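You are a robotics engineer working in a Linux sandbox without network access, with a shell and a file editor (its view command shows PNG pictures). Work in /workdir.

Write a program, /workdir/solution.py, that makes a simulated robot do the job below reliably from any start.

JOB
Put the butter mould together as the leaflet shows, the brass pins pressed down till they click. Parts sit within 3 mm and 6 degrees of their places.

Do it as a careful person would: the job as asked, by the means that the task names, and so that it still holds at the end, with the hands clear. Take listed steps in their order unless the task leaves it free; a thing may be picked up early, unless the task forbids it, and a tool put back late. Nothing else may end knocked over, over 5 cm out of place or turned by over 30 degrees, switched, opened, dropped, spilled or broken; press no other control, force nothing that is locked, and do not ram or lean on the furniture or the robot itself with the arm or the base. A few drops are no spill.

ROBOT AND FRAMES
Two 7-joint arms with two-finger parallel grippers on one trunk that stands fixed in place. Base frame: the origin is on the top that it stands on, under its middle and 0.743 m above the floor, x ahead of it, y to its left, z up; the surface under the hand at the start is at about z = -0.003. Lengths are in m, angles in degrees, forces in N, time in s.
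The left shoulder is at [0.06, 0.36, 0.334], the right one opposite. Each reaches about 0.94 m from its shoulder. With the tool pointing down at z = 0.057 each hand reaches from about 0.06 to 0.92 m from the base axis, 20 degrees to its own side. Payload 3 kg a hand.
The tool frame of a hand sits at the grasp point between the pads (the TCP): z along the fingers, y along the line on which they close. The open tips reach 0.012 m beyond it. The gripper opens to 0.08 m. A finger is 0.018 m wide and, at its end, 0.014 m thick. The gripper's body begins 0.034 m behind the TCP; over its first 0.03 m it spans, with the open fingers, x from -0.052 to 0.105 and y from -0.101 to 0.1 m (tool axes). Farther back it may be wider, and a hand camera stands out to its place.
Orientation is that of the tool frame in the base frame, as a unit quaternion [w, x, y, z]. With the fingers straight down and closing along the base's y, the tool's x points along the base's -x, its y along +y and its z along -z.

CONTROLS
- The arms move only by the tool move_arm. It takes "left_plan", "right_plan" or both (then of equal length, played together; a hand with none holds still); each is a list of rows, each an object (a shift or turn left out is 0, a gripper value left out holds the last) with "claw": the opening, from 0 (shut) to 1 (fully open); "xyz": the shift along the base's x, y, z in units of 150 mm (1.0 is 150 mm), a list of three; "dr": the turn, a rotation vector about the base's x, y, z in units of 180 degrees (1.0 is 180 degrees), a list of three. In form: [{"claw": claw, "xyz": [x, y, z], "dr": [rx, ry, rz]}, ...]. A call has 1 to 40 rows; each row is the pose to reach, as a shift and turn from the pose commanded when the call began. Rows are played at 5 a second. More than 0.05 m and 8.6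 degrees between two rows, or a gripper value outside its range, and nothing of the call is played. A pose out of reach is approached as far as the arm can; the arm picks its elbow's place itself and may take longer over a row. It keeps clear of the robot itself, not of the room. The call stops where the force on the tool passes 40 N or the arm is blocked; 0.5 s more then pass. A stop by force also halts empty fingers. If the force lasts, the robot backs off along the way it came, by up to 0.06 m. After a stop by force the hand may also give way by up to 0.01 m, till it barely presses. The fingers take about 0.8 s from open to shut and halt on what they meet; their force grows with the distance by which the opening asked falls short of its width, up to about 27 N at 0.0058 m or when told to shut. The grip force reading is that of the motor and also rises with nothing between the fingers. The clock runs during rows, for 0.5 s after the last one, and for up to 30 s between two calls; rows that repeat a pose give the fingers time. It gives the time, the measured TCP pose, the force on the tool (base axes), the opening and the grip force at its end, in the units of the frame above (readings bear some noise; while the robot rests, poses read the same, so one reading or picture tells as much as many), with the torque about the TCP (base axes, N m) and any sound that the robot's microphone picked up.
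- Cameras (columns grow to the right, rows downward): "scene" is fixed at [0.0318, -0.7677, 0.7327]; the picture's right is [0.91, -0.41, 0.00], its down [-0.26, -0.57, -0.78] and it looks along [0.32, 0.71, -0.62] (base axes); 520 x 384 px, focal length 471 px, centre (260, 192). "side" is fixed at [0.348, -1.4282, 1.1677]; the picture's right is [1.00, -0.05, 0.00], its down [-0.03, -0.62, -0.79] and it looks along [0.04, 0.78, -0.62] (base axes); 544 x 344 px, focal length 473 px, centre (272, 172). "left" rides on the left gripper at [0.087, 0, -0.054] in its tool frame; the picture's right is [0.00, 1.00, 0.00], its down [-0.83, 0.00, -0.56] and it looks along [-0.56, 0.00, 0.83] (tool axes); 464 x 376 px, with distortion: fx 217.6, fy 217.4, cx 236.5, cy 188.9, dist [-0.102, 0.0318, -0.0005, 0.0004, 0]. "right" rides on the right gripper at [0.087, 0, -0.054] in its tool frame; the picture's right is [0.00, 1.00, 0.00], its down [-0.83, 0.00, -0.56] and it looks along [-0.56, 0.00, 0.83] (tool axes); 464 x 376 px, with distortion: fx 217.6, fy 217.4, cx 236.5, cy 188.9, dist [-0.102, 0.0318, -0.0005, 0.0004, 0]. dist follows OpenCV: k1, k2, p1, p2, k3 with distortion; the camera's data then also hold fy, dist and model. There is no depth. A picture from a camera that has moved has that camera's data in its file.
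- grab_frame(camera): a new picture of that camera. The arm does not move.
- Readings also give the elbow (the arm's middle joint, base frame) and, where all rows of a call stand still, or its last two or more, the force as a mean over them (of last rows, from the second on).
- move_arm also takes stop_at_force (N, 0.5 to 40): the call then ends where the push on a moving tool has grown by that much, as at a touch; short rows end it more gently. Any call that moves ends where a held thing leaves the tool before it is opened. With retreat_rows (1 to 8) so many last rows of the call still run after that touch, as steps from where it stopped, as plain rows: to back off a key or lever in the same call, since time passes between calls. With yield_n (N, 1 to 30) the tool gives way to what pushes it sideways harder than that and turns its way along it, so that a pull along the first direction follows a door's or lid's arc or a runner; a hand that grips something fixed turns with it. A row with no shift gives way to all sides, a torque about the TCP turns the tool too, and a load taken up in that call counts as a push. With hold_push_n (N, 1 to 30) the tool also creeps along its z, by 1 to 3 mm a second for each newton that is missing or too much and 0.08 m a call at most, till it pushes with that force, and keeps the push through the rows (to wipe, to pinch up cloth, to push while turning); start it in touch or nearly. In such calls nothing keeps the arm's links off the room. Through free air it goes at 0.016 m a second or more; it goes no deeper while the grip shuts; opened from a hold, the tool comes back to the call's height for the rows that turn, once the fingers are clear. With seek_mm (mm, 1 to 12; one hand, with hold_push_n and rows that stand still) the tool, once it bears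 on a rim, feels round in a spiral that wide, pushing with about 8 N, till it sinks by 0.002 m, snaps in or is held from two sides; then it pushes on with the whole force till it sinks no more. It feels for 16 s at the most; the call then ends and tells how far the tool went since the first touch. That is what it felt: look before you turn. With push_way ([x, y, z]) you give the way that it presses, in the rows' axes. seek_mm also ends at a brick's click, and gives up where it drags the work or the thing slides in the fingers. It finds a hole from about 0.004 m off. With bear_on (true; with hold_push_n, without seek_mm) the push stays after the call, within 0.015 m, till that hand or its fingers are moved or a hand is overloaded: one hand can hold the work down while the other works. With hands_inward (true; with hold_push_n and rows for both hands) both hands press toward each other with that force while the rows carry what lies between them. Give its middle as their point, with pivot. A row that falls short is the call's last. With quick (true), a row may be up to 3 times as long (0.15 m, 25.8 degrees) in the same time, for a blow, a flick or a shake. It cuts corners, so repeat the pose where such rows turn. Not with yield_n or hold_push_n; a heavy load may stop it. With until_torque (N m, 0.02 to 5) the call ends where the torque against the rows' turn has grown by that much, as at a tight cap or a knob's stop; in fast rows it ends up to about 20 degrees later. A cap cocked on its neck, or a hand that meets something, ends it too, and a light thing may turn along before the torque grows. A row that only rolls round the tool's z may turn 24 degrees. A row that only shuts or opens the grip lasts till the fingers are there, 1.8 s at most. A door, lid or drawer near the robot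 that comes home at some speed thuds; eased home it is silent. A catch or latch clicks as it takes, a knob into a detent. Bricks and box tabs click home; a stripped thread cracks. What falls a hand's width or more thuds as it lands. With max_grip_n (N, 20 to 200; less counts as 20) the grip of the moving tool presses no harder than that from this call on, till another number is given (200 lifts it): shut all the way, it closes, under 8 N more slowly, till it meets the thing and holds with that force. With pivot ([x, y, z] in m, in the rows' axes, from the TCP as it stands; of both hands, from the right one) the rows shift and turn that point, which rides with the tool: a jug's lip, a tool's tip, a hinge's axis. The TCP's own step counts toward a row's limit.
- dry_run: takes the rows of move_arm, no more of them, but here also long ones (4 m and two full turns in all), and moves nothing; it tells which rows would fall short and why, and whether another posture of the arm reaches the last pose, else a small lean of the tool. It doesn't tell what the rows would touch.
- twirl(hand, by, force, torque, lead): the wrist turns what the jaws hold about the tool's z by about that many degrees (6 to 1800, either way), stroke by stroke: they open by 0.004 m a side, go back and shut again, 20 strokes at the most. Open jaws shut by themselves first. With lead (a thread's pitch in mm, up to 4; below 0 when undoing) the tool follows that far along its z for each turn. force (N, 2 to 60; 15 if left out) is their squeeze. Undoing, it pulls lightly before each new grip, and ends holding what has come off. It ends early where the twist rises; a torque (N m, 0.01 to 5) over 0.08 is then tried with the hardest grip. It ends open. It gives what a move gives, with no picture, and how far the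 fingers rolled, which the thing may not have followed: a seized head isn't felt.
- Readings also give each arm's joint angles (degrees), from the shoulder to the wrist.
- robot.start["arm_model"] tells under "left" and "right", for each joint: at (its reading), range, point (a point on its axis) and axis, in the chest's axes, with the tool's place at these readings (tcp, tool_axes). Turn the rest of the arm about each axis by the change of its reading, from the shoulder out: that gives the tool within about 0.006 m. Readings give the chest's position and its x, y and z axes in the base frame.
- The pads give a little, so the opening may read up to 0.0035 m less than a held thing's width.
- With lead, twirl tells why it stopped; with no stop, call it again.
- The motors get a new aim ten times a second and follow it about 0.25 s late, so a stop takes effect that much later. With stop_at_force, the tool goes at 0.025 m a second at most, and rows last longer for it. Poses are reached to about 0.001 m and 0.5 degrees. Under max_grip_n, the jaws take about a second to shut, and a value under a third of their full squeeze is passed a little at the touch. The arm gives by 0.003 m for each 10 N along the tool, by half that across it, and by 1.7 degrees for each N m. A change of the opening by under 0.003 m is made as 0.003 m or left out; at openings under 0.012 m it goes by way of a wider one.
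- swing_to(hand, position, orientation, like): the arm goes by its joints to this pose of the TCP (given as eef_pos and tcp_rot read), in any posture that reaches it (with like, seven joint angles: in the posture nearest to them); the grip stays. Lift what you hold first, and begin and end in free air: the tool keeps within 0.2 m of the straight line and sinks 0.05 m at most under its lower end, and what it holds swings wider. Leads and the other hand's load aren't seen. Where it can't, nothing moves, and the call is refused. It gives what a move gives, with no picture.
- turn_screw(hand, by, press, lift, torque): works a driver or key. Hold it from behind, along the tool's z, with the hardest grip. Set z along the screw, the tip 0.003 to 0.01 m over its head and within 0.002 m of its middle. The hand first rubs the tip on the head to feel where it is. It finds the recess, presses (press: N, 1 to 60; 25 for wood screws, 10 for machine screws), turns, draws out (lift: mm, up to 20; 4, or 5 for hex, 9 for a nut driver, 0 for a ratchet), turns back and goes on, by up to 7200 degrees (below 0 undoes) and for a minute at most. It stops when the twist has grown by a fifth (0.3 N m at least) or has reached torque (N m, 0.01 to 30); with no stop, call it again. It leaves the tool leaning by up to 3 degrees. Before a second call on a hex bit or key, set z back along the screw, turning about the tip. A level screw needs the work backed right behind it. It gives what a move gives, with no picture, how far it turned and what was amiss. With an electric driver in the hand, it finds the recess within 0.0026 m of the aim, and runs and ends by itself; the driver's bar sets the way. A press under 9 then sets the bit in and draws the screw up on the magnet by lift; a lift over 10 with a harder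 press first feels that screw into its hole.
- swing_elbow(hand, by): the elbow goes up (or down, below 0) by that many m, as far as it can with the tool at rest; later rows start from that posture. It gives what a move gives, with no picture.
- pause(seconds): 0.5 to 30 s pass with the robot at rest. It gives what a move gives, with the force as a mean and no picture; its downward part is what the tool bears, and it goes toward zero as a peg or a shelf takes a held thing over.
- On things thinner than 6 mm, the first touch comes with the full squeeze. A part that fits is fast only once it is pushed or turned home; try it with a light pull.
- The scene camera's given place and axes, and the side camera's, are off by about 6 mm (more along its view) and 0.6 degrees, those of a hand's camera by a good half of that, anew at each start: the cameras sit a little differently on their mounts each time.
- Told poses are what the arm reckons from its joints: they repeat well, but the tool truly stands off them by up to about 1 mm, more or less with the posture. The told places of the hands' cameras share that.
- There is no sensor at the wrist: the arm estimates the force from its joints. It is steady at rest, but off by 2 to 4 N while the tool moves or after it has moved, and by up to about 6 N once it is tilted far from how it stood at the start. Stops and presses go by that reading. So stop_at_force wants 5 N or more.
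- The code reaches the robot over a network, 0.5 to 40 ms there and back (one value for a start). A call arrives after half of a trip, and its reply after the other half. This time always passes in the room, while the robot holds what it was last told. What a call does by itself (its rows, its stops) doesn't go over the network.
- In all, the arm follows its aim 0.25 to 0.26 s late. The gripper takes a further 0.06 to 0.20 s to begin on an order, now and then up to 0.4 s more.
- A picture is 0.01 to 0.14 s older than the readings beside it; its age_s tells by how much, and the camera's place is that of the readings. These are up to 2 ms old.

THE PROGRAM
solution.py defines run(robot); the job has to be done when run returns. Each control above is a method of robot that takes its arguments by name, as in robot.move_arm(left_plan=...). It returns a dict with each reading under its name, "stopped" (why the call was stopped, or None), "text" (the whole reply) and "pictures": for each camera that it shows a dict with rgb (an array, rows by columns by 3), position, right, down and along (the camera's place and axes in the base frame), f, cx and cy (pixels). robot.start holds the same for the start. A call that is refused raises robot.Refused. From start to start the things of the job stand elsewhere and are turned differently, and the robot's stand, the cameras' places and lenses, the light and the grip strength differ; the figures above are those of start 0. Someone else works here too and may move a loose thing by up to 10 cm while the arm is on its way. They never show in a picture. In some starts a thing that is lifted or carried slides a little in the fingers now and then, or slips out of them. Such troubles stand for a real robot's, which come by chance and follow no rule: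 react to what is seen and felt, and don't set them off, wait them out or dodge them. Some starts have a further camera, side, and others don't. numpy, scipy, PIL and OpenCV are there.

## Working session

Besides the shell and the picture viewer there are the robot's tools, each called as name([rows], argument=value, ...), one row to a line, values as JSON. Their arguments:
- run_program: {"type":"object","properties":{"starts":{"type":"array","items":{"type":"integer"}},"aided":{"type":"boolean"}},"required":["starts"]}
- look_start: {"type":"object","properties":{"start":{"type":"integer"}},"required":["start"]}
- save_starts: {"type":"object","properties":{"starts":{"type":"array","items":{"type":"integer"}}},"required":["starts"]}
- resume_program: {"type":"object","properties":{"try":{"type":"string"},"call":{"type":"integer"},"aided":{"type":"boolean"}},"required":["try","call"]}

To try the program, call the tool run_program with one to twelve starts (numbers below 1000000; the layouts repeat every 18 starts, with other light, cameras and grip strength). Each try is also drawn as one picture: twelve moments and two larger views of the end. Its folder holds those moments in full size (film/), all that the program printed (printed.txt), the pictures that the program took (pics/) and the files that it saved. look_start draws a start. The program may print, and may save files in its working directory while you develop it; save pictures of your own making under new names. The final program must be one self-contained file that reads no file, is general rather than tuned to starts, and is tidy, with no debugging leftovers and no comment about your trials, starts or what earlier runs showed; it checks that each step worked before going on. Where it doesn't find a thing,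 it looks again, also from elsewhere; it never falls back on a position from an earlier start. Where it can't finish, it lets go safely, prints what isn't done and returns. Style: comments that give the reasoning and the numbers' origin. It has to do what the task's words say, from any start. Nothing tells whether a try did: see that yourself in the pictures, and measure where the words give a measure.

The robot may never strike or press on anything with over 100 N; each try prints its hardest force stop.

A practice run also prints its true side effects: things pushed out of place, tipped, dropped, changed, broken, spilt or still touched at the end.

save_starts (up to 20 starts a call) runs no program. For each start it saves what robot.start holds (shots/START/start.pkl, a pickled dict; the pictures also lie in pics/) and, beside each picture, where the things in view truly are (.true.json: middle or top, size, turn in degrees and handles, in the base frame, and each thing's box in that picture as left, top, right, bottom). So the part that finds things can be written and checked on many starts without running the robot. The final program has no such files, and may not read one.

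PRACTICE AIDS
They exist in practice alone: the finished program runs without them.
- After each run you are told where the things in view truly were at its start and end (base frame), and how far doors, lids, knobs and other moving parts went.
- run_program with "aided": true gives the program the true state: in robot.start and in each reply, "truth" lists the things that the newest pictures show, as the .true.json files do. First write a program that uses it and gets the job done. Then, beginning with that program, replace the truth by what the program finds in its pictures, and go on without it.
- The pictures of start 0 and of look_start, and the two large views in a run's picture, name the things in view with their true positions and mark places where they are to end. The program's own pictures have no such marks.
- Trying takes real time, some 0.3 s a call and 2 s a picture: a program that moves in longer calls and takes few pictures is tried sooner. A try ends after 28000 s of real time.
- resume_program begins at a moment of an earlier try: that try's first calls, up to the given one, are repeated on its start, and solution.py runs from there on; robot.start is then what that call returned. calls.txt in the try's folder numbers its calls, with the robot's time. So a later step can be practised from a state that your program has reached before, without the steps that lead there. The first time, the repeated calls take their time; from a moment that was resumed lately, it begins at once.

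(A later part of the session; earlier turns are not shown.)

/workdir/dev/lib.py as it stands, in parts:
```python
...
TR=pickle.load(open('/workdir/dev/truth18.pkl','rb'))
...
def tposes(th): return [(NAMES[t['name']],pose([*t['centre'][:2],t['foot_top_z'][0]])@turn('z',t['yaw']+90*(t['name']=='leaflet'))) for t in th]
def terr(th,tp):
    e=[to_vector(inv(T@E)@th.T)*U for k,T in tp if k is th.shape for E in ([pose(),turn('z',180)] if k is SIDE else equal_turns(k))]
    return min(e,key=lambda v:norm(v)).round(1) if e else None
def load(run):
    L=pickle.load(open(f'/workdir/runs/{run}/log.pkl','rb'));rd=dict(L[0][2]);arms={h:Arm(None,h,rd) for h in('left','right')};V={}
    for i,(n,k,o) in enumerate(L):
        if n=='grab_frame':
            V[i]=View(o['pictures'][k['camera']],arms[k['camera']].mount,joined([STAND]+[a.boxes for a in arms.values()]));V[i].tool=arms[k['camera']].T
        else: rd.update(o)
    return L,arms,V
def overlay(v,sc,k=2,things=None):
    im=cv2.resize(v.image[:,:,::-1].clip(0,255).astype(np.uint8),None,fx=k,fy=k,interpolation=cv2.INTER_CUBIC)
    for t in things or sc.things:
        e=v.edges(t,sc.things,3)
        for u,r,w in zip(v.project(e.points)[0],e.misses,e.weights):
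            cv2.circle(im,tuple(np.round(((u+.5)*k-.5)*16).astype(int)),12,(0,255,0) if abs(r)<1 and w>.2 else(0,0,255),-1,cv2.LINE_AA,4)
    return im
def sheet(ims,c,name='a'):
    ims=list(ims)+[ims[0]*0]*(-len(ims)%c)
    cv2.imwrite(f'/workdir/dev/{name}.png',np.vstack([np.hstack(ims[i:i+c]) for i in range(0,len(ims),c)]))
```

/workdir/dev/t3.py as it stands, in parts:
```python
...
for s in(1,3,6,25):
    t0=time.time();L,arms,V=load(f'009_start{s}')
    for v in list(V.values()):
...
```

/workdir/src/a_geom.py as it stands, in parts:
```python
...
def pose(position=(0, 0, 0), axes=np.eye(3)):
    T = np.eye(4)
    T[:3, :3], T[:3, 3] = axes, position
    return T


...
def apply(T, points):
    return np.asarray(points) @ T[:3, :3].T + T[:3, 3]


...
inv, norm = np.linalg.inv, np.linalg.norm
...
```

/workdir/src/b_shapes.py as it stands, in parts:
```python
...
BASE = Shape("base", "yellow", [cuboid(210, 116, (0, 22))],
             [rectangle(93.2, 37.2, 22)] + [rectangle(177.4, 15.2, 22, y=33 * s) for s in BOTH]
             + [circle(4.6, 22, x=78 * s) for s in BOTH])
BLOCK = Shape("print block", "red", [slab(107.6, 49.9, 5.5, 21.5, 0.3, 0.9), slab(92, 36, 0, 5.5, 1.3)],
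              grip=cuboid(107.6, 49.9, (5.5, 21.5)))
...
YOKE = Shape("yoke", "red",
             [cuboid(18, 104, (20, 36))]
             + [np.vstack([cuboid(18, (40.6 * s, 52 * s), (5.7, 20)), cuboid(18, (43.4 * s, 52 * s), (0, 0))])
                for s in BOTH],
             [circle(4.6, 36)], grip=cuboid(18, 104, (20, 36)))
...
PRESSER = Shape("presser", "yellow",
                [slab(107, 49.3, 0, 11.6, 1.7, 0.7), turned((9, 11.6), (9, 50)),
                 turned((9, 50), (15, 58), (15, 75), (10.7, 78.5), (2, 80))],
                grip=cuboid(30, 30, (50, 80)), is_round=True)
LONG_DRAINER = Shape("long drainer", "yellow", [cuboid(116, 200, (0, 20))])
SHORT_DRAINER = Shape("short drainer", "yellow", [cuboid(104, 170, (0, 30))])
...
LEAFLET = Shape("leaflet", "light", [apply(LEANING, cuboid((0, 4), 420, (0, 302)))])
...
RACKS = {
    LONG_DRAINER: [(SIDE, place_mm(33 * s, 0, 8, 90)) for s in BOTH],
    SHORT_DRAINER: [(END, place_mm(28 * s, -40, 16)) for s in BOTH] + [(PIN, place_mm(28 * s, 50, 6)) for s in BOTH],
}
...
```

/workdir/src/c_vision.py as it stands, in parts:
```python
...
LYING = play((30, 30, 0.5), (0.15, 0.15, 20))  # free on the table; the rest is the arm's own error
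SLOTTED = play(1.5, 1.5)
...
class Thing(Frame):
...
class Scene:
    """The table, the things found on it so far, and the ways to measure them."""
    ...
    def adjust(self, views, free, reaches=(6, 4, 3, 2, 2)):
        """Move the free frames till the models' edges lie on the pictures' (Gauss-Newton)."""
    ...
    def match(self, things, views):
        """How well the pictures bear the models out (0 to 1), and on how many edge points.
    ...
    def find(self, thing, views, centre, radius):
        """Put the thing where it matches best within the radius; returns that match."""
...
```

View /workdir/dev/a.png

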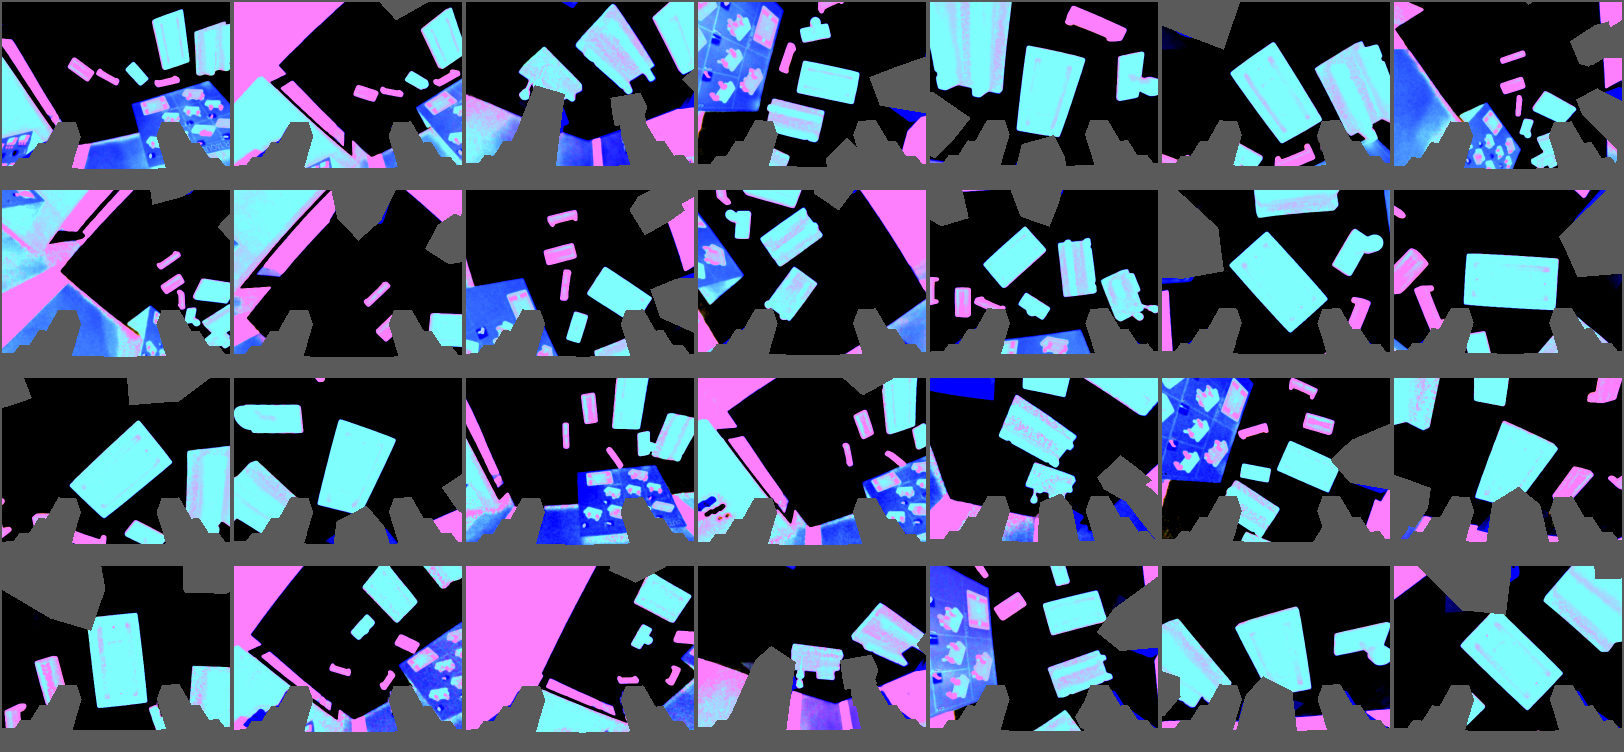

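```bash
cd /workdir; cat > dev/t4.py <<'E'
from lib import *
ims=[]
for s in map(int,sys.argv[1:]):
    L,arms,V=load(f'009_start{s}');V=list(V.values());tp=tposes(TR[s]);sc=Scene();c,r=(.45,.2),.6
    for shape in(LEAFLET,BASE,LONG_DRAINER,SHORT_DRAINER,PRESSER,BLOCK,YOKE,YOKE):
        t0=time.time();t=Thing(shape,sc.table,pose(),LYING);sc.things+=[t]+[Thing(k,t,T,SLOTTED) for k,T in RACKS.get(shape,())]
        m=sc.find(t,V,c,r);print(s,shape.name,round(m,2),terr(t,tp),np.round([x[0] for x in sc.results],2),np.round([norm((x[1]-t.T)[:3,3])*1e3 for x in sc.results]),round(time.time()-t0,1))
        if shape is LEAFLET:c,r=apply(t.T,(-.3,-.05,0)),.7
        if shape is BASE:sc.adjust(V,[t,sc.table]+[a.mount for a in arms.values()],(10,8,6,4,3,2))
    t0=time.time();sc.adjust(V,sc.things[1:]+[sc.table]+[a.mount for a in arms.values()]+V);print(time.time()-t0)
    for t in sc.things:print('  ',t.shape.name,terr(t,tp),np.round(sc.match([t],V),2))
    print([(a.mount.offset*U).round(2) for a in arms.values()],sc.table.offset*U)
    ims+=[overlay(V[0],sc),overlay(V[3],sc)]
sheet(ims[:4],2)
E
cd dev; python t4.py 1 3 6 25
```

```text
1 leaflet 0.96 [-4.  -1.   1.9  0.  -0.   0.7] [0.96 0.55 0.11 0.1  0.21 0.29] [  0. 107.  84. 188.  71. 152.] 0.2
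1 base 0.97 [ 2.3 -3.5  0.1  0.1 -0.  -0.7] [0.3  0.97 0.27 0.17 0.09 0.13] [386.   0. 190.  10.  64.  34.] 0.4
1 long drainer 0.77 [-0.1  0.1  2.4 -0.  -0.  -0. ] [0.19 0.77 0.11 0.14 0.18 0.14] [196.   0. 195. 206.  36.  49.] 0.6
1 short drainer 0.27 [16.8  5.5  3.9 -0.1 -0.   0.1] [0.18 0.27 0.21 0.08 0.09 0.1 ] [ 8.  0. 44. 17. 10. 42.] 1.1
1 presser 0.74 [ 0.4  1.7  3.4 -0.  -0.   0.2] [0.74 0.26 0.42 0.1  0.47 0.19] [ 0.  1.  2. 32. 40.  6.] 0.5
1 print block 0.77 [-0.9 -1.2  3.6  0.  -0.   0.1] [0.17 0.41 0.4  0.15 0.27 0.77] [ 413.  127. 1139.  127.  149.    0.] 0.4
1 yoke 0.24 [-515.8  162.4    3.6    0.    -0.     0.6] [0.01 0.12 0.22 0.03 0.08 0.24] [ 63.  66. 441.  37.  55.   0.] 0.4
1 yoke 0.9 [-1.2  0.6  3.5  0.  -0.   0.2] [0.22 0.28 0.9  0.76 0.35 0.05] [800. 798.   0. 285. 654. 560.] 0.4
1.0991766452789307
   leaflet [-4.  -1.   1.5  0.  -0.   0.7] [  0.86 342.  ]
   base [-1.1 -0.7  0.3 -0.   0.1 -0.6] [   0.96 1863.  ]
   long drainer [-0.7  1.1 -0.1  0.  -0.1 -0.1] [  0.76 533.  ]
   grooved side [ 0.6  0.9  0.3 -0.3 -0.1 -0.1] [  0.55 294.  ]
   grooved side [ 0.9  1.1 -0.2  0.1 -0.3  0. ] [  0.68 401.  ]
   short drainer [17.6  1.9  1.8 -0.1 -0.  -0.2] [  0.23 160.  ]
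   end piece [15.9  1.8  3.  -0.2 -1.4  0.3] [ 0.48 37.  ]
   end piece [16.4  2.1  2.9 -0.2 -1.  -0. ] [ 0.43 31.  ]
   brass pin [17.7  3.4  1.1 -2.6 -0.  -0.2] [ 0.4 38. ]
   brass pin [17.2  3.2  1.4 -0.9 -0.  -0.1] [ 0.41 34.  ]
   presser [-1.2  0.4  1.  -0.   0.   0.3] [  0.78 293.  ]
   print block [-1.4 -0.5  1.3  0.   0.   1.3] [ 0.72 90.  ]
   yoke [-511.8  164.7    1.8    0.     0.     3.3] [ 0.12 89.  ]
   yoke [-1.3 -0.9  0.6  0.  -0.   0.2] [  0.93 366.  ]
[array([ 2.74, -2.61, -1.57,  0.27, -0.27, -0.17]), array([ 3.2 ,  0.42,  0.67,  0.19, -0.16,  0.47])] [ 0.00000377  0.00000764 -0.37852291  0.00270375  0.00433689  0.00005602]
3 leaflet 0.43 [ -4.3 -14.5  10.    0.    0.    0.5] [0.43 0.27 0.07 0.09 0.27 0.22] [  0.  78. 365. 311. 167. 123.] 0.3
3 base 0.9 [ 1.1 -0.1  3.8  0.  -0.  -0.2] [0.9  0.18 0.21 0.17 0.11 0.17] [  0. 225. 435. 255.  65.  11.] 0.5
3 long drainer 0.43 [ 7.4 -1.1  6.4 -0.   0.  -0.5] [0.17 0.23 0.43 0.16 0.1  0.12] [ 27. 210.   0.  17.  47. 191.] 0.6
3 short drainer 0.75 [ 5.2 -3.   5.7 -0.  -0.  -0.2] [0.75 0.45 0.07 0.19 0.26 0.08] [ 0.  1. 40. 28. 42. 40.] 1.1
3 presser 0.68 [-3.4  0.2  5.9 -0.  -0.  -0.1] [0.68 0.15 0.24 0.22 0.   0.12] [  0.   3.   2.   4. 487. 417.] 0.6
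3 print block 0.56 [ 1.9 -0.7  6.2 -0.  -0.  -0.4] [0.39 0.2  0.1  0.31 0.47 0.56] [119. 113. 112. 478. 491.   0.] 0.5
3 yoke 0.24 [426.2 150.6   6.3   0.   -0.   21.5] [0.12 0.   0.24 0.14 0.16 0.02] [888. 409.   0. 865.  36. 374.] 0.5
3 yoke 0.89 [ 7.6 -1.4  6.2 -0.  -0.  -0.3] [0.12 0.   0.14 0.02 0.25 0.89] [575. 567. 534. 545. 582.   0.] 0.5
1.731612205505371
   leaflet [ -4.3 -14.5   5.4   0.    0.    0.5] [  0.47 385.  ]
   base [ 0.3  0.8  0.9  0.1 -0.  -0.1] [   0.95 3074.  ]
   long drainer [ 8.4  0.1  6.5 -0.   0.1 -0.5] [  0.39 624.  ]
   grooved side [ 1.  -3.8  4.6 -3.7 -1.3 -1.3] [  0.48 145.  ]
   grooved side [ 0.4 -6.3  7.9 -2.5 -0.5 -1. ] [  0.29 286.  ]
   short drainer [ 1.6 -1.   3.5 -0.   0.  -0.3] [  0.83 238.  ]
   end piece [ 1.2 -1.1  2.8 -0.   0.1 -0.7] [ 0.7 66. ]
   end piece [ 1.1 -1.8  3.4 -0.2  0.2 -0.2] [ 0.74 51.  ]
   brass pin [ 1.6 -1.3  3.4  0.2  0.4 -0.3] [ 0.69 46.  ]
   brass pin [ 1.5 -0.8  3.1  0.1  0.1 -0.3] [ 0.59 43.  ]
   presser [-1.9  0.7  2.6 -0.  -0.1 -0. ] [  0.84 535.  ]
   print block [ 2.6 -1.9  4.6 -0.  -0.  -0.1] [  0.62 257.  ]
   yoke [432.  152.8   5.3   0.   -0.   24.7] [  0.15 181.  ]
   yoke [ 2.7  0.9  3.2 -0.   0.  -0.1] [  0.84 433.  ]
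[array([ 0.4 , -0.27,  0.13, -0.18, -0.06, -0.1 ]), array([-1.51, -2.41,  4.24,  0.34, -0.17,  0.16])] [ 0.00001256  0.00000311 -4.6759987  -0.00092285 -0.00098554 -0.0000194 ]
6 leaflet 0.31 [-69.  121.3   7.    0.    0.  148.6] [0.18 0.21 0.23 0.13 0.31 0.29] [127. 186.  45. 263.   0. 113.] 0.2
6 base 0.37 [ 16.8 382.5   7.   -0.   -0.    0.5] [0.21 0.37 0.16 0.11 0.11 0.16] [394.   0. 375. 368. 406. 396.] 0.4
6 long drainer 0.17 [-249.    92.7   12.    -0.     0.1   13.6] [0.1  0.17 0.12 0.12 0.12 0.08] [ 14.   0.  23. 279.  43.  17.] 0.6
6 short drainer 0.19 [165.   98.5  12.1   0.    0.  177. ] [0.11 0.11 0.09 0.12 0.18 0.19] [48. 42. 44. 55. 57.  0.] 1.1
6 presser 0.28 [-202.2 -231.3   12.2    0.    -0.    -4.6] [0.28 0.25 0.23 0.21 0.23 0.09] [  0. 163. 297. 588. 555. 284.] 0.5
6 print block 0.43 [645.2 549.2  12.2   0.    0.   31.8] [0.35 0.14 0.35 0.43 0.43 0.1 ] [ 849.  865. 1067.  564.    0.  856.] 0.4
6 yoke 0.34 [361.7  74.9  12.2  -0.    0.   57. ] [0.02 0.03 0.34 0.19 0.02 0.29] [1014. 1026.    0.  330. 1022.  303.] 0.4
6 yoke 0.29 [-286.1 -454.9   12.2    0.     0.   -14.9] [0.02 0.03 0.19 0.02 0.29 0.19] [1308. 1321.   46. 1315.    0. 1368.] 0.4
1.0167977809906006
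   leaflet [-69.  121.3   9.2   0.1   0.  148.6] [  0.29 340.  ]
   base [ 16.5 375.6   9.2   0.   -0.    0.2] [  0.37 356.  ]
   long drainer [-250.7   96.6    8.8    0.1    0.1   10. ] [  0.5 602. ]
   grooved side [103.5 184.2  10.2   1.2  -2.5  13. ] [  0.2 318. ]
   grooved side [ 87.9 249.7  10.4   1.1  -1.3  13.8] [  0.15 320.  ]
   short drainer [164.3  97.3   9.1   0.1   0.  174.6] [  0.24 401.  ]
   end piece [-113.3 -179.2    9.3    0.4   -0.5   -6.6] [ 0.51 45.  ]
   end piece [-167.1 -175.2    9.     1.2    1.3   -6.3] [ 0.33 70.  ]
   brass pin [-105.4   -0.1    8.3    0.6   -1.5   -5.5] [ 0.21 49.  ]
   brass pin [-160.9    5.3    9.2   -0.4   -1.3   -5.5] [ 0.17 93.  ]
   presser [-204.2 -231.     9.     0.1   -0.    -4.6] [  0.36 340.  ]
   print block [646.7 546.3   9.3   0.    0.   31.4] [ 0.43 16.  ]
   yoke [362.8  70.7   9.2   0.    0.   56.1] [ 0.32 50.  ]
   yoke [-290.7 -452.8    9.2    0.     0.   -15.3] [ 0.25 23.  ]
[array([ 2.52,  0.47, -2.54,  0.52, -0.11, -0.28]), array([ 1.13, -0.67, -1.38, -0.16, -0.38,  0.1 ])] [ 0.0000037  -0.00000141  2.27245938  0.00395445  0.00479312  0.00000036]
25 leaflet 0.75 [-4.2 -7.9  8.  -0.   0.  -0.5] [0.27 0.75 0.28 0.23 0.04 0.32] [197.   0. 129. 152. 493. 832.] 0.2
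25 base 0.97 [ 3.2  1.   6.5 -0.  -0.   0.6] [0.97 0.15 0.17 0.23 0.12 0.1 ] [  0. 209.  10. 446.  34.  29.] 0.4
25 long drainer 0.21 None [0.2  0.11 0.21 0.09 0.07 0.06] [244. 241.   0.  31. 666. 204.] 0.6
25 short drainer 0.12 None [0.11 0.12 0.04 0.09 0.07 0.08] [ 27.   0. 398.   6.  42.   7.] 1.1
25 presser 0.87 [ 1.2  4.4 -3.7  0.   0.  -1.2] [0.87 0.41 0.43 0.14 0.23 0.29] [ 0.  0.  1. 47. 26. 41.] 0.5
25 print block 0.42 [-266.1 -254.5   -3.6    0.    -0.     5.2] [0.22 0.42 0.19 0.24 0.32 0.13] [274.   0. 789. 270. 350.  18.] 0.4
25 yoke 0.32 [-852.9   20.3   -3.6    0.    -0.    50.3] [0.16 0.27 0.24 0.22 0.32 0.15] [ 88.  49.  32. 966.   0. 158.] 0.4
25 yoke 0.39 [-79.4 277.4  -3.6  -0.   -0.  -30.6] [0.13 0.22 0.15 0.22 0.12 0.39] [ 880.   80. 1123.   41. 1278.    0.] 0.4
1.023015022277832
   leaflet [-4.2 -7.9 -3.  -0.  -0.  -0.5] [  0.77 186.  ]
   base [-2.4 -0.1 -4.8 -0.   0.1 -0.4] [   0.93 1750.  ]
   long drainer None [  0.24 169.  ]
   grooved side [-143.  -183.3   -3.2    0.4   -1.1   14.2] [ 0.29 65.  ]
   grooved side [-159.1 -119.2   -2.7    0.6   -0.9   14.2] [  0.28 112.  ]
   short drainer None [  0.05 455.  ]
   end piece [-105.2  101.2   -2.9   -0.1   -0.5   35.5] [ 0.21 55.  ]
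   end piece [-150.    69.    -3.3   -0.4   -0.2   35.1] [ 0.19 55.  ]
   brass pin [ -2.4 307.3  -2.8  -0.1   0.2   5.2] [  0.12 124.  ]
   brass pin [-58.1 301.9  -2.9   0.5   0.2   5.2] [  0.1 124. ]
   presser [ 0.3  4.9 -3.2  0.   0.1 -1.1] [  0.81 258.  ]
   print block [-266.5 -253.2   -3.     0.    -0.     2.5] [ 0.45 72.  ]
   yoke [-855.4   16.8   -3.     0.     0.    48.3] [ 0.2 71. ]
   yoke [-77.9 280.8  -3.    0.   -0.  -31.4] [ 0.33 98.  ]
[array([-2.44, -1.3 , 11.15,  0.34, -0.3 ,  1.05]), array([ 3.46, -5.  ,  1.57, -0.13, -0.34,  0.93])] [  0.00000014   0.00000648 -10.98340648   0.00002522  -0.00106353   0.00005929]
```

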